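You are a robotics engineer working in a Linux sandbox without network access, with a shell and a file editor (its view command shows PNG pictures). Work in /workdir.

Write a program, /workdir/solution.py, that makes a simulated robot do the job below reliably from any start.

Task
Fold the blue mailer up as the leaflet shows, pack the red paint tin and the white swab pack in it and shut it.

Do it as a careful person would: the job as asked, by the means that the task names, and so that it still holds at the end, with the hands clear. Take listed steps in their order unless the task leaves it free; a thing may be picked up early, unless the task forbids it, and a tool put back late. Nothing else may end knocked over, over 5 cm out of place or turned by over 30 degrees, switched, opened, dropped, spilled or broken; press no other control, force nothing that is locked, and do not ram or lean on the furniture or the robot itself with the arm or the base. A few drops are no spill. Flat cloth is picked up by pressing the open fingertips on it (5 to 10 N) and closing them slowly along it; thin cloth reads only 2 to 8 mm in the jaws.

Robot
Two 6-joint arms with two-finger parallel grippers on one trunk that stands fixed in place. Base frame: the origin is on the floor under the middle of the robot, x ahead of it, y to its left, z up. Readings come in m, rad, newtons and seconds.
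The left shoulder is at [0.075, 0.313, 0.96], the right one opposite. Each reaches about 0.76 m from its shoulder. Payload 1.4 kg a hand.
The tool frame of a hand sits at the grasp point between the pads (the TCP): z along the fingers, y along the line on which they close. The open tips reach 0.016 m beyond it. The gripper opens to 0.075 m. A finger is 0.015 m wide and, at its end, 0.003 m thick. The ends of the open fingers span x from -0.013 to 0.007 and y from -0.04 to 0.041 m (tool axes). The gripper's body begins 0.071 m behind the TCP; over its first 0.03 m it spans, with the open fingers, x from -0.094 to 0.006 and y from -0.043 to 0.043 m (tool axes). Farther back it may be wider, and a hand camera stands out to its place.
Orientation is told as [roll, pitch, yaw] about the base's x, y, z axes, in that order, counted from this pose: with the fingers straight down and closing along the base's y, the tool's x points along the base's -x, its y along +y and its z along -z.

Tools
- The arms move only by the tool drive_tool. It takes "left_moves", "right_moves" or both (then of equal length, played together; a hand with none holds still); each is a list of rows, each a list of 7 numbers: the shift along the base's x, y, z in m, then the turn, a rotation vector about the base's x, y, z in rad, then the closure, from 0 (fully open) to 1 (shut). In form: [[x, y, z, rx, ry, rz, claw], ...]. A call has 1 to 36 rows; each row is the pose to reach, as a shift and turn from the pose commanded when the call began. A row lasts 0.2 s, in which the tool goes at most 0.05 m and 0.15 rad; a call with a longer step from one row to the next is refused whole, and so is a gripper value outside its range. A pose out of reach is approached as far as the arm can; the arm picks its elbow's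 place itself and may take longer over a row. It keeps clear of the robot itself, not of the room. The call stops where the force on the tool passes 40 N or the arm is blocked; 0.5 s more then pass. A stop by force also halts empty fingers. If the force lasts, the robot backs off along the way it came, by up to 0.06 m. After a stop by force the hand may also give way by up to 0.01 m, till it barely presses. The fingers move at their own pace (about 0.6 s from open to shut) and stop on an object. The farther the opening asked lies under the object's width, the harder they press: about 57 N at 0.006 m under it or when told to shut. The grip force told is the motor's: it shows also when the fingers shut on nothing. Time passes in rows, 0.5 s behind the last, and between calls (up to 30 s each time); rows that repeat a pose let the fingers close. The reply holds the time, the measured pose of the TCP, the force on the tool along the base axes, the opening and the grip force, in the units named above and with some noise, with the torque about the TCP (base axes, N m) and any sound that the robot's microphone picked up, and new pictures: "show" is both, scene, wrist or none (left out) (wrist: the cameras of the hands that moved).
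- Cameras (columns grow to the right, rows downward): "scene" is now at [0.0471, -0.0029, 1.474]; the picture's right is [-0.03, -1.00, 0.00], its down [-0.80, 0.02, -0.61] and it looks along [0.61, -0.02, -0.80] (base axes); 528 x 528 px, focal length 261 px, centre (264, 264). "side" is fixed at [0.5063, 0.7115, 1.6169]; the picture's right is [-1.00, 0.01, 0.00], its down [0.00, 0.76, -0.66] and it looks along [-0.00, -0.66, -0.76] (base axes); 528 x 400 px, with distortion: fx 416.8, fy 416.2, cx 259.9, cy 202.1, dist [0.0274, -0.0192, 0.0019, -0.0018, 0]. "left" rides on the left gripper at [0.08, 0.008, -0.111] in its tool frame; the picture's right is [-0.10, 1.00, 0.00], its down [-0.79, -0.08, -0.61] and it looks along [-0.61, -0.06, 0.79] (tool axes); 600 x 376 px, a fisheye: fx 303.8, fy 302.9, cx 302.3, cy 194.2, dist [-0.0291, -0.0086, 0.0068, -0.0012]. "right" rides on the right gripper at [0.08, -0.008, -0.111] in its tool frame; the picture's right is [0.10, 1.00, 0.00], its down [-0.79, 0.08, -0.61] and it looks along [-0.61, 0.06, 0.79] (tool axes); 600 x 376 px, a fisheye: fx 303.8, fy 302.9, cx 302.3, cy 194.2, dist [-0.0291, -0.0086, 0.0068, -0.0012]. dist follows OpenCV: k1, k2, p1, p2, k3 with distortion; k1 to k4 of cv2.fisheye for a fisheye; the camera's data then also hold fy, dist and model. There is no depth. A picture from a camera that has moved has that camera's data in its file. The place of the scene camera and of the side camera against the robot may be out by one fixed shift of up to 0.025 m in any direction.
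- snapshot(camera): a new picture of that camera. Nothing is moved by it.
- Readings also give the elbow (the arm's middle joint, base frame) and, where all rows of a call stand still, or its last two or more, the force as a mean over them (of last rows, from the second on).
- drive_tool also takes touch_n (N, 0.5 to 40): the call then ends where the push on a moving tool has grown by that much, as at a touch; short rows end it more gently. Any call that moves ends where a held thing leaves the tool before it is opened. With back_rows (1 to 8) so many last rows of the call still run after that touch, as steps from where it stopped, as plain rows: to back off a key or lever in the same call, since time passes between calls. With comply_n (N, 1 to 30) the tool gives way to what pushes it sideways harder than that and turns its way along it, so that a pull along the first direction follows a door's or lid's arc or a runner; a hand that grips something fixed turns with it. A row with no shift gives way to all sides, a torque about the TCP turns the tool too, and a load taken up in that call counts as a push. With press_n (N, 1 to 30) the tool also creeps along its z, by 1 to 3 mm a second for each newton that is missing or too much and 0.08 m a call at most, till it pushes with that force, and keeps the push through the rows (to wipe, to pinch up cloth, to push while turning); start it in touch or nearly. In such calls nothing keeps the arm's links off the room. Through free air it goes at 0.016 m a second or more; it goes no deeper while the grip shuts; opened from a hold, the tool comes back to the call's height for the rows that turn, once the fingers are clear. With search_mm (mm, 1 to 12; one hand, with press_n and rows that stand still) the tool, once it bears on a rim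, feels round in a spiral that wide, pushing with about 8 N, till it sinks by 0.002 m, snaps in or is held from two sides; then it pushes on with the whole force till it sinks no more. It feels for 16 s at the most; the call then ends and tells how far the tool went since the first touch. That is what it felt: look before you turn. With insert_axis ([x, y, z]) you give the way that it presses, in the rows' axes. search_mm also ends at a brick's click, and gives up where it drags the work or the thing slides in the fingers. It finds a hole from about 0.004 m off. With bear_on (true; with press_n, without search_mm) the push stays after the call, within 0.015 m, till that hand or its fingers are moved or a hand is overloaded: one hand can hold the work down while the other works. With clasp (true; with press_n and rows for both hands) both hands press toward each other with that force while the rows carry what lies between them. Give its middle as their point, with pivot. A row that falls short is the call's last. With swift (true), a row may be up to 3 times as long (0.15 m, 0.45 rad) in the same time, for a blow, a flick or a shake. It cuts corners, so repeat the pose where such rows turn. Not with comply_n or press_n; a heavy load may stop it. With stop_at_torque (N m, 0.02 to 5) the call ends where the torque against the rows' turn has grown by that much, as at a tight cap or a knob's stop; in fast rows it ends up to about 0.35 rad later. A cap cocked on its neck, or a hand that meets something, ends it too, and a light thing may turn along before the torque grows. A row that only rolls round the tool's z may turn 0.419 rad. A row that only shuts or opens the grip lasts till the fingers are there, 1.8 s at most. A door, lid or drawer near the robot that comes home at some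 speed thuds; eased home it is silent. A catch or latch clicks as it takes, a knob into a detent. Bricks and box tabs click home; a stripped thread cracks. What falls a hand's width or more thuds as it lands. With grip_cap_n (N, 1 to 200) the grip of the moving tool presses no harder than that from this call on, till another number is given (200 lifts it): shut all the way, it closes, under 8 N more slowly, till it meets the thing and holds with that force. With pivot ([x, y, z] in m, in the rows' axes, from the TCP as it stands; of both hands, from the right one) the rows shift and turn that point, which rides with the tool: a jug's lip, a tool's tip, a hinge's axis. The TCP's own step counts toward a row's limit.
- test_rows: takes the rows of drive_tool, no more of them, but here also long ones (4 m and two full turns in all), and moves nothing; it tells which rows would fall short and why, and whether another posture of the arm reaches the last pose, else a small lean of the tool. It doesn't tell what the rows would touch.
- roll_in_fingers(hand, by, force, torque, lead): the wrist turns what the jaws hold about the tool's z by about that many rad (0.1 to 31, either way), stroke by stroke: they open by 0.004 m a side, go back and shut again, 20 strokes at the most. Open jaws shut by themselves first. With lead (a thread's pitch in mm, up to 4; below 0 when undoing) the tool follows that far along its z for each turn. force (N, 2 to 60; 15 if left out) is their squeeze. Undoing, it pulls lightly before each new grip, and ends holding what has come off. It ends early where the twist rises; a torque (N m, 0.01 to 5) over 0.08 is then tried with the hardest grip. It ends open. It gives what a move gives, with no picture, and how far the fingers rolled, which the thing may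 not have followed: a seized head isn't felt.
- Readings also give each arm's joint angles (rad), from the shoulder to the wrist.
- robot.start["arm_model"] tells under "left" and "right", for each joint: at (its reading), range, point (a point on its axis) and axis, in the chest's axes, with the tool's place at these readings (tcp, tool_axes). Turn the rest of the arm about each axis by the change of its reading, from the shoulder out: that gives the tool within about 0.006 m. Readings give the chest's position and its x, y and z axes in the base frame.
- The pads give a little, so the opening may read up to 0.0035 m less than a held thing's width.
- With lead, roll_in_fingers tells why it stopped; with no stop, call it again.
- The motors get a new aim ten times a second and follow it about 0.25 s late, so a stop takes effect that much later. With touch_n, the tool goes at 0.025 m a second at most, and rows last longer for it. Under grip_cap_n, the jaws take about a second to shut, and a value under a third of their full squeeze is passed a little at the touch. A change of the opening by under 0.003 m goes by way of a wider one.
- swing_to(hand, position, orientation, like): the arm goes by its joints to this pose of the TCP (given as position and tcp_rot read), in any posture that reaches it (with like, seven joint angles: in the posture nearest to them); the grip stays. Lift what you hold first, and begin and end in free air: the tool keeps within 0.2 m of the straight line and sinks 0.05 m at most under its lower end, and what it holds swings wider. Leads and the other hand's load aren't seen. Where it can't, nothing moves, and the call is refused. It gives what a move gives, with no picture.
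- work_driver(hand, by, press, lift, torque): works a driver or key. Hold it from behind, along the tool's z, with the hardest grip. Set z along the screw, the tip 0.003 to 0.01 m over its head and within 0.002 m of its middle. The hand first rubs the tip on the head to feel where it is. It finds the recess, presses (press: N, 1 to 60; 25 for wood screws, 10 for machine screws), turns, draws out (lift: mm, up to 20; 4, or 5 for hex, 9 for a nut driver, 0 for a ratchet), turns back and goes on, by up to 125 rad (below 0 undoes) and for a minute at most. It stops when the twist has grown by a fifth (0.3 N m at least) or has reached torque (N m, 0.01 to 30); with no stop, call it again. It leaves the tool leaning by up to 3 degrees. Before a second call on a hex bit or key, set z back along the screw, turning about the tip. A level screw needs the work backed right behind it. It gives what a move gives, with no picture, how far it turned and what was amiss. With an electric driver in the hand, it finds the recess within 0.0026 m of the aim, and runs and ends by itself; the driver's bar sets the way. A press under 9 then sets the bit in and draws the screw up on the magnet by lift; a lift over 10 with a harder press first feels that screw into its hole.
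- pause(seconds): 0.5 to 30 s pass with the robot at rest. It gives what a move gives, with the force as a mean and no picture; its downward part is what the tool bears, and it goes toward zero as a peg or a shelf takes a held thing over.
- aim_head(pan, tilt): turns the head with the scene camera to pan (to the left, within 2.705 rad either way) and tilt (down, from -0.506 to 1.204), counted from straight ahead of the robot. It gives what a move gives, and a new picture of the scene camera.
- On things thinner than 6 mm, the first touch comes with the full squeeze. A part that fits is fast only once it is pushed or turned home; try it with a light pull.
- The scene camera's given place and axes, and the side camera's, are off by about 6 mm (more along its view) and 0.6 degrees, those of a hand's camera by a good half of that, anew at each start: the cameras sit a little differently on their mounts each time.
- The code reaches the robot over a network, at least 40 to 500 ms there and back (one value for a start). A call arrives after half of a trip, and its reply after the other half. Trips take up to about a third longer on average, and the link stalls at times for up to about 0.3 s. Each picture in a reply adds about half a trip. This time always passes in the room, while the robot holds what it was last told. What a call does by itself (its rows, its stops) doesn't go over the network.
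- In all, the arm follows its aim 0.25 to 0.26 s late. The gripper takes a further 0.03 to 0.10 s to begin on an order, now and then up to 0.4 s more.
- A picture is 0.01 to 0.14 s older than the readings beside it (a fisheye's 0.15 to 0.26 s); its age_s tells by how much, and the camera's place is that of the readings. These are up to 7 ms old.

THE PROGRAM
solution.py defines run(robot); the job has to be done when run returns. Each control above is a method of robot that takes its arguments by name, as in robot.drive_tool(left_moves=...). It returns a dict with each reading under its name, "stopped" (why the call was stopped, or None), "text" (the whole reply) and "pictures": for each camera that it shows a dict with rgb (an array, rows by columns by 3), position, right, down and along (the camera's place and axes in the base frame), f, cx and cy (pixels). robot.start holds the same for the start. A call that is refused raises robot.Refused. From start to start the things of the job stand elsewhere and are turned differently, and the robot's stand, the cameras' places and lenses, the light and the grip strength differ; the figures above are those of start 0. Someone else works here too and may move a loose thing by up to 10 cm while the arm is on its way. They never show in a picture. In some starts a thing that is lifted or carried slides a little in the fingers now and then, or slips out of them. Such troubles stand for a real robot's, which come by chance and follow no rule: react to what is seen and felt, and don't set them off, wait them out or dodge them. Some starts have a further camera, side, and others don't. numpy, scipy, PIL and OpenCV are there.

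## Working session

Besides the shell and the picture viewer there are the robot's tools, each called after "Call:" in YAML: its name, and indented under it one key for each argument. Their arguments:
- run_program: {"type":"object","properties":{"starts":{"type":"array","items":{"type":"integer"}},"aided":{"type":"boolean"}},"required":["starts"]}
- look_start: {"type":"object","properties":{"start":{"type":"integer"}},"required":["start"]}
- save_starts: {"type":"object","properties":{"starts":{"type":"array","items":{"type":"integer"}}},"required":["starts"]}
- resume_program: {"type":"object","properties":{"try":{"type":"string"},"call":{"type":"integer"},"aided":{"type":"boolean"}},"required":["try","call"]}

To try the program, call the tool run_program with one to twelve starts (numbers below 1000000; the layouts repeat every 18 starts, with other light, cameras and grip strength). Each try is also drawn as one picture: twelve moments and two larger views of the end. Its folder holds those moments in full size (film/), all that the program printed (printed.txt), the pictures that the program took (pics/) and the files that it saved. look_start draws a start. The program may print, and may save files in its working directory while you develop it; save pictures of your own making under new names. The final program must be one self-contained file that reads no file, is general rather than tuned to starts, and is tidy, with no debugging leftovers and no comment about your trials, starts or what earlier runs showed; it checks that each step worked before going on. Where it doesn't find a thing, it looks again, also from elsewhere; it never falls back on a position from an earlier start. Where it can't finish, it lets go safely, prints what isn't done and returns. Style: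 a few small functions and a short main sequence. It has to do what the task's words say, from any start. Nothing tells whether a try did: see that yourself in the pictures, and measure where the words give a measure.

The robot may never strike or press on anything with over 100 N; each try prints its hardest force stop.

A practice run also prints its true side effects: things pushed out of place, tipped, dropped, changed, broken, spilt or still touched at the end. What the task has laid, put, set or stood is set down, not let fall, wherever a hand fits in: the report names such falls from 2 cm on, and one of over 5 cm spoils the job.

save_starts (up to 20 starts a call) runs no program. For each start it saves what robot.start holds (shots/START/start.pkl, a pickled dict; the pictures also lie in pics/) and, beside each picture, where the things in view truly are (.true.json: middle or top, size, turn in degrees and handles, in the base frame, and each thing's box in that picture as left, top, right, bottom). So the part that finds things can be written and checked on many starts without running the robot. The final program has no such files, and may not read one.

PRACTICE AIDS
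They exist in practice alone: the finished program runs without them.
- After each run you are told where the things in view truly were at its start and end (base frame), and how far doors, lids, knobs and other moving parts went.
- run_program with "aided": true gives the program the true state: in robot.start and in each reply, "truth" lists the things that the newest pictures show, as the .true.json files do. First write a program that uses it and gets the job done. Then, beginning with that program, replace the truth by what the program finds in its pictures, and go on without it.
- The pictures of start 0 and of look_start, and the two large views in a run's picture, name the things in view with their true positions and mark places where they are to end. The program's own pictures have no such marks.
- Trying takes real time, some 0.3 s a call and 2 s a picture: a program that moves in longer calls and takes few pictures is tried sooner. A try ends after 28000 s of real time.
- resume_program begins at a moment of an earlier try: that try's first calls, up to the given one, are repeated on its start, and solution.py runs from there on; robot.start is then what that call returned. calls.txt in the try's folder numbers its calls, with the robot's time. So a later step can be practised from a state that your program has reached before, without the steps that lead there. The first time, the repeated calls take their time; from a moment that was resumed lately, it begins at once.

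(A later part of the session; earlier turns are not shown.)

```bash
cd /workdir; sed -n 345,680p dev/core.py; cat dev/dry.py
```

```text
    def loosen(self, shift, yaw):
        index = self.POSE[[0, 1, 3]]
        self.cov[index, index] += np.square([shift, shift, yaw])

    def camera(self, picture, x=None):
        x = self.mean if x is None else x
        errors = x[self.CAMERA[picture.name]]
        if picture.arm:
            return picture.camera(errors + np.r_[np.zeros(6), x[self.SHAKE]])
        place, axes = picture.camera(errors)
        place, axes = self.from_room(place, axes.T, x)
        return place, axes.T

    def pixels(self, picture, x, outward=0):
        """Where the outlines of the panels' visible faces lie in a picture."""
        place, axes = self.camera(picture, x)
        origin, frame = self.frame(x)
        eye, points = (place - origin) @ frame, []
        for (rot, shift), (flat, normals, _) in zip(panel_frames(self.angles(x)).values(), OUTLINES):
            face = 1.5 * np.clip((eye - shift) @ rot[:, 2] / 1.5, -1, 1)
            points.append((flat + outward * normals + face * UP) @ rot.T + shift)
        return picture.project(np.concatenate(points) @ frame.T + origin, place, axes)

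    def overlap(self, picture, x):
        return float(picture.vote[picture.cover(self.pixels(picture, x), 0.5) > 0].sum())

    def search(self, pictures, root, rounds=7, count=70):
        """Rough fit: the state, in units of its spread, at which the panels best cover the blue."""
        centre, width, best = np.zeros(len(root)), 1.0, (-np.inf, None)
        for _ in range(rounds):
            tries = centre + width * self.random.standard_normal((count, len(root)))
            tries[0] = centre
            scores = np.array([sum(self.overlap(p, self.mean + root @ z) for p in pictures) for z in tries])
            order = np.argsort(-scores)
            best = max(best, (scores[order[0]], tries[order[0]]), key=lambda pair: pair[0])
            centre, width = (tries[order[:5]].mean(0) + best[1]) / 2, width * 0.65
        return best[1]

    def sweep(self, pictures):
        """Rough fit of the mailer's pose and of its loose creases, one after the other."""
        spread, start = np.sqrt(np.diag(self.cov)), self.mean.copy()
        loose = [i for i in np.r_[self.POSE[[0, 1, 3]], self.ANGLES] if spread[i] > 1.5]
        sizes = [np.sqrt(np.sum(picture.vote > 0) + 500) for picture in pictures]

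        def score(x):
            doubt = 0.1 * np.sum(((x - start)[loose] / spread[loose]) ** 2)
            return sum(self.overlap(picture, x) / size for picture, size in zip(pictures, sizes)) - doubt

        best = score(self.mean)
        for width, count in ((3, 12), (2, 8), (0.8, 4), (0.4, 4), (0.2, 2), (0.1, 2)):
            for i in sorted(loose, key=lambda i: -spread[i] * (1 + (i in self.POSE))):
                if width * spread[i] > 1.2:
                    tries = self.mean + np.outer(np.linspace(-width, width, count) * spread[i], np.arange(len(start)) == i)
                    scores = [score(x) for x in tries]
                    if max(scores) > best:
                        best, self.mean = max(scores), tries[np.argmax(scores)]

    def agreement(self, picture):
        """Share of the mailer's expected shape in a picture that is blue and not background."""
        votes = picture.vote[picture.cover(self.pixels(picture, self.mean), 0.5) > 0]
        return (np.sum(votes > 0) + 1) / (np.sum(votes != 0) + 1)

    def edge_terms(self, picture, x, root, reach):
        """Misfit of the mailer's outline in a picture (pixels) and its derivative by the state."""
        pixels = self.pixels(picture, x)
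        along = np.concatenate([np.roll(p, -1, 0) - p for p in np.split(pixels, CUTS)])
        normals = along[:, ::-1] * [1, -1] / (np.linalg.norm(along, axis=1)[:, None] + 1e-9)
        normals *= np.where(((self.pixels(picture, x, 1) - pixels) * normals).sum(1) < 0, -1, 1)[:, None]
        free = 1 - picture.cover(pixels).astype(np.float32)
        use = ~CORNER & (np.linalg.norm(along, axis=1) > 0.5)
        for distance in (2.5, 5):
            use &= map_coordinates(free, (pixels + distance * normals).T[::-1], order=0) > 0
        jac = np.zeros((use.sum(), len(x)))
        if not use.any():
            return np.zeros(0), jac
        for i in np.r_[self.CAMERA[picture.name], self.SHAKE, self.TRUNK, self.POSE, self.ANGLES]:
            if self.cov[i, i] < 0.01:
                continue
            moved = self.pixels(picture, x + 0.01 * np.eye(len(x))[i])
            jac[:, i] = ((moved - pixels) * normals)[use].sum(1) / 0.01
        jac[:, self.BLEED[picture.name]] = -1
        jac, pixels = jac @ root, pixels - x[self.BLEED[picture.name]] * normals
        reach = np.minimum(reach, 3 + 3 * np.linalg.norm(jac, axis=1))
        misfit, found = picture.find_edges(pixels[use], normals[use], reach)
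        return misfit[found], jac[found]

    def fit_mount(self, pictures):
        """Place a hand's camera by where it sees that hand's own open fingertips."""
        picture, index = pictures[0], self.CAMERA[pictures[0].name][:6]
        seen = np.nanmedian([p.find_fingertips() for p in pictures], axis=0)
        expected, jac = picture.fingertips(self.mean[index]), np.zeros((4, len(self.mean)))
        for i, change in zip(index, np.eye(6)):
            jac[:, i] = (picture.fingertips(self.mean[index] + 0.1 * change) - expected).ravel() / 0.1
        misfit, spread = (seen - expected).ravel(), jac @ self.cov @ jac.T + 2 * np.eye(4)
        if misfit @ np.linalg.solve(spread, misfit) < 30:
            gain = self.cov @ jac.T @ np.linalg.inv(spread)
            self.mean, self.cov = self.mean + gain @ misfit, self.cov - gain @ jac @ self.cov

    def update(self, pictures, rough=False):
        """Fit the state to pictures. Returns how many outline points of each agree with it."""
        self.reset(self.SHAKE, 0, 0.15)
        values, vectors = np.linalg.eigh(self.cov)
        root = vectors * np.sqrt(np.maximum(values, 0))
        z = self.search(pictures, root) if rough else np.zeros(len(root))
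        for reach in (18, 12, 8, 5, 3, 3)[0 if rough else 1:]:
            terms = [self.edge_terms(picture, self.mean + root @ z, root, reach) for picture in pictures]
            misfit, jac = (np.concatenate(part) for part in zip(*terms))
            step = np.zeros(len(z))
            for _ in range(5):
                weight = 0.3 / (1 + ((misfit - jac @ step) / max(0.8, reach / 5)) ** 2) / max(1, reach / 5) ** 2
                normal = jac.T @ (jac * weight[:, None]) + np.eye(len(z))
                step = np.linalg.solve(normal, jac.T @ (weight * misfit) - z)
            z = z + step
        self.mean, self.cov = self.mean + root @ z, root @ np.linalg.solve(normal, root.T)
        return [int((np.abs(misfit) < 1.5).sum()) for misfit, _ in terms]


# ---------------------------------------------------------------- the robot

class Worker:
    """Moves both hands in the mailer's frame and keeps the belief up to date."""

    def __init__(self, robot):
        self.robot = robot
        self.arms = {name: Arm(name, robot.start) for name in HANDS}
        self.belief = Belief()
        self.reply, self.pictures = robot.start, []
        self.place, self.placed = (350, 0), False
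        self.holder = self.pinch = None

    def frame(self):
        """Origin and axes in which paths are given: the mailer's or, until it lies there, those of its work place."""
        x = self.belief.mean.copy()
        if not self.placed:
            x[Belief.POSE[[0, 1, 3]]] = *self.place, -90
        return self.belief.frame(x)

    def tip(self, name, at=TIP):
        """Where a point of a hand truly is, in the mailer's frame."""
        (place, hand), (origin, frame) = self.arms[name].pose(), self.frame()
        return (place + hand @ at - origin) @ frame

    def here(self, name, at=None):
        """The last path point of a hand."""
        arm, (origin, frame) = self.arms[name], self.frame()
        place, hand = arm.pose(arm.goal)
        at = arm.at if at is None else np.array(at, float)
        return Way((place + hand @ at - origin) @ frame, frame.T @ hand, arm.gap, arm.force @ frame, at)

    def leg(self, ends, speed):
        """Aims, row by row, for the hands to go straight to these path points together."""
        origin, frame = self.frame()
        starts = {name: self.here(name, end.at) for name, end in ends.items()}
        swings = {name: turn_of(end.hand @ starts[name].hand.T) for name, end in ends.items()}
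        count = int(np.ceil(max(max(np.linalg.norm(end.place - starts[name].place) / speed,
                                    np.linalg.norm(swings[name]) / min(6.5, speed * 0.6),
                                    np.linalg.norm(end.force - starts[name].force) / 2.5, 0.1)
                                for name, end in ends.items())))
        rows = []
        for share in np.arange(1, count + 1) / count:
            row = {}
            for name, end in ends.items():
                arm, start = self.arms[name], starts[name]
                place = start.place + share * (end.place - start.place)
                force = start.force + share * (end.force - start.force)
                aim, miss = arm.step(origin + frame @ place, frame @ turn(share * swings[name]) @ start.hand,
                                     frame @ force, start.at)
                self.note_miss(name, miss)
                arm.gap = start.gap + share * (end.gap - start.gap)
                row[name] = (*aim, arm.gap)
            rows.append(row)
        return rows

    def note_miss(self, name, miss):
        pass

    def move(self, speed=30, hold=0, **paths):
        """Drive the hands along paths, point by point together; speed is in mm a row."""
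        options = {key: paths.pop(key) for key in list(paths) if key not in HANDS}
        rows = []
        for i in range(max(map(len, paths.values()))):
            rows += self.leg({name: path[i] for name, path in paths.items() if i < len(path)},
                             speed[min(i, len(speed) - 1)] if np.ndim(speed) else speed)
        self.play(rows + [{}] * hold, options)

    def play(self, rows, options):
        """Send rows of aims in calls that the robot accepts. Card that gives way between the fingers
        ends a call early: then go on."""
        moving = {name for row in rows for name in row} or HANDS
        for _ in range(12):
            last, fine = {name: (*arm.aim, arm.gap) for name, arm in self.arms.items()}, []
            stay, last = last, {name: last[name] for name in moving}
            for row in rows:
                row = {**last, **row}
                swings = {name: turn_of(row[name][1] @ last[name][1].T) for name in row}
                count = int(1 + max(max(np.linalg.norm(row[name][0] - last[name][0]) / 48,
                                        np.linalg.norm(swings[name]) / 8.4) for name in row))
                for share in np.arange(1, count + 1) / count:
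                    fine.append({name: (last[name][0] + share * (row[name][0] - last[name][0]),
                                        turn(share * swings[name]) @ last[name][1], row[name][2]) for name in row})
                last = row
            done = self.send(fine[:36], options)
            if done == len(fine):
                return
            rows = fine[done:]
            if self.reply['stopped']:
                moving, rows = HANDS, [{**stay, **row} for row in rows]

    def send(self, rows, options):
        """One call of the robot; returns how many of its rows are done."""
        moves = {}
        for name in rows[0]:
            place, hand = self.arms[name].aim
            moves[name + '_moves'] = [[*map(float, (row[name][0] - place) / 1000),
                                       *map(float, np.radians(turn_of(row[name][1] @ hand.T))),
                                       float(np.clip(1 - row[name][2] / OPEN, 0, 1))] for row in rows]
        reply = self.reply = self.robot.drive_tool(**moves, **options)
        for name, arm in self.arms.items():
            arm.read(reply)
            arm.aim = arm.read_pose if reply['stopped'] else rows[-1].get(name, arm.aim)[:2]
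        early = re.search(r'row (\d+).*left the tool', reply['stopped'] or '')
        if early:
            return max(0, min(int(early[1]), len(rows)) - 2)
        if reply['stopped']:
            for arm in self.arms.values():
                arm.relax()
        if reply['stopped'] or 'out of reach' in reply['text']:
            raise Mishap('a hand was stopped')
        return len(rows)

    def settle(self):
        """With both hands in free air, take out what is left between the aims and the hands."""
        for arm in self.arms.values():
            (p0, r0), (p1, r1) = arm.forward(arm.goal)[:2], arm.forward(arm.reading)[:2]
            if np.linalg.norm(p1 - p0) > 3.5:
                arm.aim, arm.goal = (arm.aim[0] + p1 - p0, r1 @ r0.T @ arm.aim[1]), arm.reading

    def picture(self, name):
        return Picture(name, self.robot.snapshot(camera=name)['pictures'][name], self.arms.get(name))

    def look(self, *cameras, rough=False):
        """Fit the belief to new pictures. If they do not agree with it, search again for a mailer
        that has been moved. Returns whether they agree."""
        self.pictures, fits = [self.picture(name) for name in cameras], []
        for doubt in ((0, 0), (50, 12)):
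            belief = copy.deepcopy(self.belief)
            belief.loosen(*doubt)
            if not rough or any(doubt):
                belief.sweep(self.pictures)
            support = [belief.update([picture], rough)[0] for picture in self.pictures]
            agreement = np.mean([belief.agreement(picture) for picture in self.pictures])
            fits.append((sum(support) * agreement ** 4, agreement, belief))
            self.note_fit(support, agreement)
            if agreement > 0.92:
                break
        _, agreement, belief = max(fits, key=lambda fit: fit[0])
        self.belief.mean, self.belief.cov = belief.mean, belief.cov
        self.recalibrate()
        return agreement > 0.85

    def note_fit(self, support, agreement):
        pass

    def recalibrate(self):
        for name, arm in self.arms.items():
            arm.offset = self.belief.mean[Belief.CAMERA[name][6:]]


def find_blank(worker):
    """First guess at the flat blank's pose from the scene camera, then a fit to its outline."""
    belief, picture = worker.belief, worker.picture('scene')
    count, labels, stats, _ = cv2.connectedComponentsWithStats(picture.blue.astype(np.uint8))
    if count < 2:
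        return False
    rows, columns = np.nonzero(labels == 1 + stats[1:, cv2.CC_STAT_AREA].argmax())
    data = picture.data
    rays = np.c_[(columns - data['cx']) / data['f'], (rows - data['cy']) / data['f'], np.ones(len(rows))] @ picture.axes
    depths = (belief.mean[belief.POSE[2]] - picture.place[2]) / np.minimum(rays[:, 2], -0.1)
    middle = np.average(picture.place + depths[:, None] * rays, axis=0, weights=depths ** 3)
    guesses = []
    for yaw in range(-180, 180, 6):
        x = belief.mean.copy()
        x[belief.POSE[[0, 1, 3]]] = *(middle - turn(yaw * UP) @ [0, 55, 0])[:2], yaw
        guesses.append((belief.overlap(picture, x), *x[belief.POSE[[0, 1, 3]]]))
    belief.reset(belief.POSE[[0, 1, 3]], max(guesses)[1:], [30, 30, 6])
    return belief.update([picture], rough=True)[0] > 120


# ---------------------------------------------------------------- the things to pack

ITEMS = {'tin': (120, 52, 19), 'swab pack': (82, 50, 20)}


def find_item(worker, picture, item, height=0):
    """Middle (u, v) of an item that lies at this height and the direction of its length, or None."""
    length, width, thickness = ITEMS[item]
    (origin, frame), (place, axes) = worker.frame(), worker.belief.camera(picture)
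    grid = np.stack(np.meshgrid(np.arange(-700, 700, 2.0), np.arange(-300, 450, 2.0), height + thickness / 2), -1)[:, :, 0]
    points = grid @ frame.T + origin
    pixels = picture.project(points, place, axes).astype(np.float32)
    seen = cv2.remap(picture.clear, pixels, None, cv2.INTER_NEAREST) * ((points - place) @ axes[2] > 30) > 0
    rgb = cv2.remap(cv2.blur(picture.data['rgb'], (2, 2)), pixels + 0.5, None, cv2.INTER_LINEAR).astype(np.float32)
    light = rgb.sum(2) + 30
    redness, tint = (rgb[..., 0] - rgb[..., 1]) / light, (rgb[..., 2] - rgb[..., 0]) / light
    desk = seen & (tint < -0.02) & (np.hypot(grid[..., 0], 2 * grid[..., 1] - 200) < 480)
    if desk.sum() < 500:
        return None
    redness, light = redness - np.median(redness[desk]), light / np.median(light[desk])
    if item == 'tin':
        mark = body = redness > 0.11
    else:
        mark = (redness < -0.07) & (rgb[..., 1] > rgb[..., 2] + 3)
        body = mark | (tint > np.median(tint[desk]) + 0.035) & (tint < 0.05) & (light > 0.6)
    mask = cv2.morphologyEx((body & seen).astype(np.uint8), cv2.MORPH_OPEN, np.ones((3, 3), np.uint8))
    mask = cv2.morphologyEx(mask, cv2.MORPH_CLOSE, np.ones((7, 7), np.uint8))
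    best = (0.5, None)
    for contour in cv2.findContours(mask, cv2.RETR_EXTERNAL, cv2.CHAIN_APPROX_SIMPLE)[0]:
        (column, row), sides, angle = cv2.minAreaRect(contour)
        middle = grid[0, 0, :2] + [2 * column, 2 * row]
        angle += 90 * (sides[1] > sides[0])
        eye = ((place - origin) @ frame - [*middle, height]) @ turn(angle * UP)
        misfit = np.abs(np.log((2 * np.sort(sides)[::-1] + 2) / ([length, width] + thickness * np.abs(eye[:2] / eye[2])))).sum()
        inside = cv2.drawContours(np.zeros_like(mask), [contour], 0, 1, -1) > 0 if misfit < best[0] else None
        if inside is not None and mark[inside].mean() > 0.04:
            best = misfit, (*middle, angle)
    return best[1]
# kinematic dry run: python3 dev/dry.py START [x=350] [v] [c]   (x= forces canonical pose; c = clearances)
import sys,pickle,json,os,re,numpy as np,cv2
D='/tmp/dry'+sys.argv[1]; os.makedirs(D,exist_ok=True); os.chdir(D)
src=re.sub(r'\nSTATE=.*\n','\n',open('/workdir/solution.py').read())
G={'DRY':True}; G.update({a.split('=')[0]:float(a.split('=')[1]) for a in sys.argv[2:] if a[0].isupper()}); exec(src,G)
Rot,turn,DOWN=G['Rotation'],G['turn'],G['DOWN']
opt=dict((a.split('=')+[1])[:2] for a in sys.argv[2:])
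def cloud(gap):
    Z=np.arange(16,-72,-4.); zs=[-80,-55,-37,-12,16]; P={}
    pts=[(x,s*(gap/2+y),z) for z in Z for x in np.linspace(6,np.interp(z,zs,[-94,-94,-55,-30,-9]),3+int((16-z)/6)) for y in (0,np.interp(z,zs,[27,27,17,8,3])) for s in (-1,1)]
    pts=np.array(pts); P['tip']=pts[pts[:,2]>-5]; P['finger']=pts[pts[:,2]<=-5]
    box=lambda x,y,z,d=8: np.array([(a,b,c) for a in np.linspace(*x,2+int((x[1]-x[0])/d)) for b in np.linspace(*y,2+int((y[1]-y[0])/d)) for c in np.linspace(*z,2+int((z[1]-z[0])/d)) if a in x or b in y or c in z])
    P['body']=np.r_[box((-94,6),(-50,50),(-101,-71)),box((-80,-8),(-36,36),(-230,-101),12)]
    P['cam']=np.r_[box((62,100),(-26,26),(-140,-102)),box((-8,62),(-15,15),(-128,-108))]
    return P
def panel_dist(pts,angles):
    out={'table':pts[:,2].min()}
    for name,(rot,shift) in G['panel_frames'](angles).items():
        q=(pts-shift)@rot; poly=np.array(G['PANELS'][name][3],np.float32); near=q[np.abs(q[:,2])<12]
        near=near[((near[:,:2]>poly.min(0)-12)&(near[:,:2]<poly.max(0)+12)).all(1)]
        if len(near):
            d=np.array([-cv2.pointPolygonTest(poly,(float(a),float(b)),True) for a,b,_ in near]); v=np.hypot(np.maximum(d,0),near[:,2])-1.5
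            ins=near[d<0,2]
            out[name]=-min(ins.max(),-ins.min())-1.5 if len(ins) and ins.max()>0>ins.min() else v.min()
    return out
class R:
    class Refused(Exception): pass
    def __init__(s,n):
        s.start=pickle.load(open(f'/workdir/shots/{n}/start.pkl','rb'))
        s.T=json.load(open(f'/workdir/shots/{n}/pics/000_scene.true.json')); s.start['truth']=s.T; s.t=0
    def rep(s):
        r=dict(time=s.t,text='',stopped=None,truth=s.T)
        for h,a in s.w.arms.items():
            p,Q=a.forward(a.goal)[:2]
            r.update({h+'_position':p/1000,h+'_tcp_rot':Rot.from_matrix(Q@DOWN).as_euler('xyz'),h+'_width':max(a.gap,3)/1000,h+'_contact_force':[0,0,0],h+'_joint angles':np.radians(np.insert(a.goal,2,0))})
        return r
    def drive_tool(s,**k):
        s.t+=0.2*len(k.get('left_moves',k.get('right_moves')))+0.8
        return s.rep()
    def pause(s,seconds): s.t+=seconds; return s.rep()
W=G['Worker']; init=W.__init__
def i2(s,robot):
    init(s,robot); robot.w=s; m=s.tr['blue mailer']
    s.belief.mean[G['Belief'].POSE]=(float(opt['x']),float(opt.get('y',0)),740,float(opt.get('yaw',-90))) if 'x' in opt else (m['centre'][0]*1000,m['centre'][1]*1000,740,m['yaw'])
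W.__init__=i2
leg=W.leg
def leg2(s,ends,speed):
    from scipy.spatial import cKDTree
    a0={**s.belief.angles(),**getattr(s,'held',{})}; a1=s.belief.angles(); s.held={}
    for h,e in ends.items():
        key=tuple(np.round(np.abs(e.place),3)); s.held.update(G['HINT'].get(('m',key),G['HINT'].get(key,{})) if h=='left' else G['HINT'].get(key,{}))
    a1.update(s.held); st={h:s.here(h,ends[h].at if h in ends else None) for h in G['HANDS']}
    rows=leg(s,ends,speed); s.nleg=getattr(s,'nleg',0)+1; worst={}
    for h in ends:
        a=s.arms[h]; m=np.minimum(a.goal-a.range[:,0],a.range[:,1]-a.goal); m[2]=a.goal[2]-45
        if m.min()<9: worst[h[0]+' joint%d'%m.argmin()]=m.min()
    if 'c' in opt and s.placed:
        o,fr=s.belief.frame()
        for f in np.linspace(0,1,min(len(rows),6)+1)[1:]:
            ang={k:a0[k]+f*(a1[k]-a0[k]) for k in a0}; allp={}
            for h in G['HANDS']:
                a=st[h]; e=ends.get(h,a); Rm=turn(f*G['turn_of'](e.hand@a.hand.T))@a.hand; p=a.place+f*(e.place-a.place)-Rm@a.at
                g=a.gap if e.gap is None else a.gap+f*(e.gap-a.gap); parts={k:v@Rm.T+p for k,v in cloud(g).items()}; allp[h]=np.concatenate(list(parts.values()))
                for k,v in parts.items():
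                    for n,d in panel_dist(v,ang).items():
                        if d<dict(tip=-3,finger=-1.5).get(k,5) and not (g<1 and n=='front' and k in ('tip','finger') and abs(p[1]+59)<45 and abs(Rm[1,1])>0.7 and abs(abs((p+Rm@G['TIP'])[0])-62)<3): key=f'{h[0]} {k}/{n}'; worst[key]=min(worst.get(key,99),d)
                wp=allp[h]@fr.T+o; pl=wp[wp[:,2]<925]
                if len(pl) and pl[:,0].min()<175: worst[h[0]+' plate']=pl[:,0].min()-160
            d=cKDTree(allp['left']).query(allp['right'])[0].min()
            if d<45: worst['hands']=min(worst.get('hands',99),d)
    if worst: s.p('CLASH leg',s.nleg,{h[0]:np.round(e.place).tolist() for h,e in ends.items()},{k:round(v) for k,v in s.held.items()},' '.join(f'[{k} {v:.0f}]' for k,v in worst.items()))
    return rows
W.leg=leg2
import glob
G['DRY_TRUTH']=[t for f in glob.glob(f'/workdir/shots/{sys.argv[1]}/pics/*.true.json') for d in [json.load(open(f))] for t in (d['things'] if isinstance(d,dict) else d)]
r=R(int(sys.argv[1])); G['run'](r); print('time',round(r.t))
for l in open('out.txt'):
    if l.startswith('==') and 'q' not in opt or re.search(r'MISS ([5-9]|\d\d)',l) or 'CLASH' in l and 'c' in opt or 'v' in opt: print(l.strip().replace('CLASH ','').replace('.0',''))
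```

```bash
cd /workdir; ls dev_073; grep -n "def raise_front_wall" -A32 dev_073/steps.py; grep -n "def raise_back_wall" -A22 dev_073/steps.py; grep -n "def fold_ear" -A22 dev_073/steps.py; grep -v '^t=' runs/073_start8/out.txt | cut -c1-200; nproc; free -g
```

```text
build.py
build0.py
cal.pkl
cal.py
cal2.py
cal3.py
cal4.py
cam.py
core.py
devx.py
dry.py
e1.py
e10.py
e11.py
e12.py
e13.py
e14.py
e15.py
e16.py
e17.py
e18.py
e19.py
e2.py
e20.py
e21.py
e22.py
e23.py
e24.py
e25.py
e26.py
e27.py
e28.py
e29.py
e3.py
e30.py
e4.py
e5.py
e6.py
e7.py
e8.py
e9.py
fit0.py
fric.py
kin.py
lib0.py
main.py
mon.py
offl.py
ov.py
post.py
steps.py
stiff.py
t1.py
t2.py
t3.py
331:def raise_front_wall(worker, name):
332-    """The other hand lays the lid back so that the base rears up; this one takes the front wall and stands it up."""
333-    belief, other = worker.belief, OTHER[name]
334-    worker.move(speed=(30, 15, 12), **{other: sided(name, topple_path()), name: sided(name, [Way((215, -40, 190), tool(70, 20, -25), OPEN)])})
335-    worker.move(**{other: unpress(worker, other) + sided(other, [Way((220, 110, 150), tool(60, 20, -20))])}, hold=1)
336-    belief.expect('back', 69, 6)
337-    belief.expect('base', 69, 6)
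338-    belief.loosen(6, 3)
339-    worker.look(name, 'scene', rough=True)
340-    base = belief.angles()['base']
341-    go(worker, name, [grasp_front(base, 0, OPEN, depth=-30), grasp_front(base, 0, OPEN)], speed=(30, 15))
342-    go(worker, name, [grasp_front(base, 0)], hold=2)
343-    go(worker, name, [grasp_front(tipped, front, press=2) for tipped, front in (
344-        (base - 10, 15), (base - 20, 35), (base - 30, 52), (20, 75), (10, 90), (0, 105), (0, 88))], speed=12)
345-    belief.expect('base', 0, 0.1)
346-    belief.expect('front', 88, 3)
347-    belief.expect('back', 68, 5)
348-    anchor(worker, name)
349-    worker.place = max(350, worker.place[0]), worker.place[1]
350-    carry(worker)
351-    go(worker, other, [ASIDE], hold=1)
352-
353-
354-def straighten_back_wall(worker, name):
355-    """Push the back wall, which the folding has opened, upright again by the lid's flat wing."""
356-    path = [nudge(slope) for slope in (60, 75, 85, 95)]
357-    go(worker, name, unloaded([path[0].moved(90, 0, 30), path[0].moved(50, 10, 15)]) + path, speed=(30, 20, 20, 12))
358-    worker.snap('scene')
359-    go(worker, name, unloaded([path[1], path[0].moved(110, 0, 30)]), speed=(12, 20))
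360-    worker.belief.expect('back', 82, 4)
361-
362-
363-def prebend_side(worker, name):
311:def raise_back_wall(worker):
312-    """With a fingertip under the raised wing and then under the lid, bend the back wall well past upright."""
313-    first = Way((150, 190, 3), tool(0, 20, -55), at=(6, -3, 16))
314-    worker.move(speed=(30, 10, 4), left=press((-25, -10), tool(-90, 10, 5), 20),
315-                right=[first.moved(6, 0, 40), first.moved(2, 0, 7), first])
316-    worker.move(speed=6, right=[first.moved(-40, 0, 0), first.moved(-78, 0, 1, force=(-2, 0, 1))])
317-    worker.move(speed=12, right=lid_path(range(20, 101, 10)))
318-    worker.snap('scene')
319-    worker.move(speed=15, right=unloaded(lid_path(range(90, 30, -10))))
320-    worker.belief.expect('back', 52, 10)
321-    worker.move(speed=(30, 30, 30, 10, 4), left=unpress(worker, 'left') + press((-152, 20), tool(0, 0, 38), 22))
322-    worker.move(speed=12, right=lid_path(range(50, 141, 10)))
323-    worker.snap('scene')
324-    path = unloaded(lid_path(range(130, 60, -10)))
325-    worker.move(speed=15, right=path)
326-    worker.move(right=[path[-1].moved(120, 10, 20), ASIDE], left=unpress(worker, 'left') + sided('left', [ASIDE]), hold=1)
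327-    worker.belief.expect('back', 80, 8)
328-    worker.belief.loosen(5, 2)
329-
330-
331-def raise_front_wall(worker, name):
332-    """The other hand lays the lid back so that the base rears up; this one takes the front wall and stands it up."""
333-    belief, other = worker.belief, OTHER[name]
252:def fold_ear(worker, name, wall):
253-    slope = worker.belief.angles()[wall]
254-    if wall == 'back':
255-        path = ear_path(wall, min(slope, 73), range(0, 166, 15))
256-        entry = [path[0].moved(70, 10, 50), path[0].moved(40, 18, 5), path[0].moved(0, 18, 0)]
257-        leave = [path[4].moved(70, -10, 30)]
258-    else:
259-        path = ear_path(wall, slope, range(0, 151, 15))
260-        entry, leave = [path[0].moved(20, -15, 60), path[0].moved(0, -10, 0)], []
261-    go(worker, name, unloaded(entry) + path, speed=(30, 15, 15, 10))
262-    worker.snap(name, 'scene')
263-    go(worker, name, unloaded(path[-2:3:-1] + leave + [ASIDE]), speed=15, hold=1)
264-    worker.belief.expect(f'{name} {wall} ear', 90, 10)
265-
266-
267-UNDER = Way((212, -42, 8), tool(0, 10, -55))
268-RAISE = [(30, -55, 212), (45, -50, 208), (60, -45, 205), (75, -38, 205), (88, -32, 205)]
269-
270-
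271-def raise_path():
272-    return [side_way(angle, 0, tilt, 1.5, along=along) for angle, tilt, along in RAISE]
273-
274-
== lay_out
FIND True [307.5  54.1 733.8 -66.4] [0.309, 0.053, 0.741] -67.0
LOOK ('left', 'right') [158, 219] [306.2  48.9 735.3 -66.3] true [0.309, 0.053, 0.741] -67.0 
LOOK ('left', 'right') [156, 204] [303.9  56.2 736.5 -66.5] true [0.309, 0.053, 0.741] -67.0 
LOOK ('left', 'right') [113, 102] [302.3  55.6 738.1 -66.4] true [0.309, 0.053, 0.741] -67.0 
LOOK ('left', 'right') [118, 98] [300.6  55.2 737.2 -66.5] true [0.309, 0.053, 0.741] -67.0 
ITEM tin [-374.5   63.2   51.6] [-372.1   66.2   51. ] [22, 0, 0]
ITEM swab pack [274.  -6.  45.] [279.3  -3.4  46.1] [12, 0, 0]
LOOK ('left', 'right', 'scene') [140, 126, 201] [301.8  54.8 739.1 -66.4] true [0.309, 0.053, 0.741] -67.0 
SPAN -2.057298268896716
SNAP [0.312, -0.001] -88.0 
LOOK ('left', 'right', 'scene') [172, 153, 232] [303.6   0.8 738.  -88.6] true [0.312, -0.001, 0.742] -89.0 
== raise_walls
SPAN -5.5793220820212355
NOW 15.753958238177677
SNAP [0.309, -0.001] -89.0 rw=16
NOW 31.866695420709913
SNAP [0.309, -0.002] -89.0 rw=32
LOOK ('right', 'scene') [102, 230] [299.5  -4.  737.8 -89.8] true [0.307, -0.006, 0.742] -90.0 rw=6/10.4
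SNAP [0.31, -0.002] -87.0 back=98 lid=4 rw=25
SNAP [0.31, -0.002] -87.0 back=138 lbe=-4 lfe=1 lid=7 rbe=-3
LOOK ('left', 'right', 'scene') [139, 138, 182] [302.   -0.8 737.9 -87.1] true [0.309, -0.002, 0.742] -87.0 back=64/? rw=6/25.5
LOOK ('left', 'scene') [160, 204] [304.8   0.9 738.4 -87.1] true [0.339, -0.001, 0.791] -87.0 back=57/? rw=6/25.2 base=57/57
TRACK [349.3  -0.4 738.4 -90.5]
LOOK ('right', 'scene') [102, 190] [349.8  -0.9 738.4 -90.8] true [0.358, -0.004, 0.741] -91.0 front=85/84.9 back=64/55.5 rw=8/?
== fold_ears
SNAP [0.358, -0.004] -91.0 back=52 front=85 lid=0 rbe=161
SNAP [0.361, -0.003] -90.0 lbe=0 rbe=83 rfe=161
LOOK ('right', 'scene') [159, 198] [352.7  -0.2 738.5 -89.7] true [0.361, -0.003, 0.741] -90.0 front=85/84.9 back=61/52.2 rfe=87/82.4 rbe=82/82.9 rw=9/?
TRACK [351.4   0.2 738.5 -90. ]
LOOK ('left', 'scene') [102, 212] [354.6  -1.1 738.2 -90.4] true [0.36, -0.003, 0.742] -91.0 front=86/87.0 back=60/52.7 rfe=87/82.4 rbe=83/82.8 rw=9/?
TRACK [354.9  -0.8 738.2 -90.3]
SNAP [0.358, -0.003] -91.0 back=50 front=87 lbe=164 rfe=82
SNAP [0.36, -0.004] -92.0 lbe=86 lfe=155
LOOK ('left', 'scene') [138, 250] [352.9  -1.1 738.2 -91.3] true [0.36, -0.004, 0.741] -92.0 front=86/87.0 back=50/50.5 lfe=87/79.4 lbe=87/85.6 rfe=86/82.3 rbe=83/82.8 rw=9/?
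TRACK [351.9  -1.2 738.2 -90.3]
== roll_sides
TRACK [360.8  -3.5 738.2 -91.5]
SNAP [0.37, -0.008] -93.0 lbe=88 lfe=81 li=1 lo=36 lt=1 lw=7
TRACK [362.9  -5.4 738.2 -92.5]
SNAP [0.37, -0.007] -93.0 lfe=89 li=4 lo=85 lt=4 lw=2
TRACK [363.9  -5.5 738.2 -92.8]
TRACK [365.   -6.1 738.2 -93. ]
SNAP [0.37, -0.007] -93.0 back=64 lbe=89 li=90 lo=88 lt=32
SNAP [0.371, -0.008] -93.0 li=110 lo=90 lt=19
SNAP [0.371, -0.008] -93.0 lbe=92 li=105
SNAP [0.371, -0.008] -93.0 lbe=89 li=109
SNAP [0.371, -0.008] -93.0 lbe=91 li=106
SNAP [0.371, -0.008] -93.0 lbe=89 li=109 lt=18
SNAP [0.371, -0.008] -93.0 lbe=91 li=107
TROUBLE the left side wall is not locked
2
               total        used        free      shared  buff/cache   available
Mem:               3           0           3           0           0           3
Swap:              0           0           0
```

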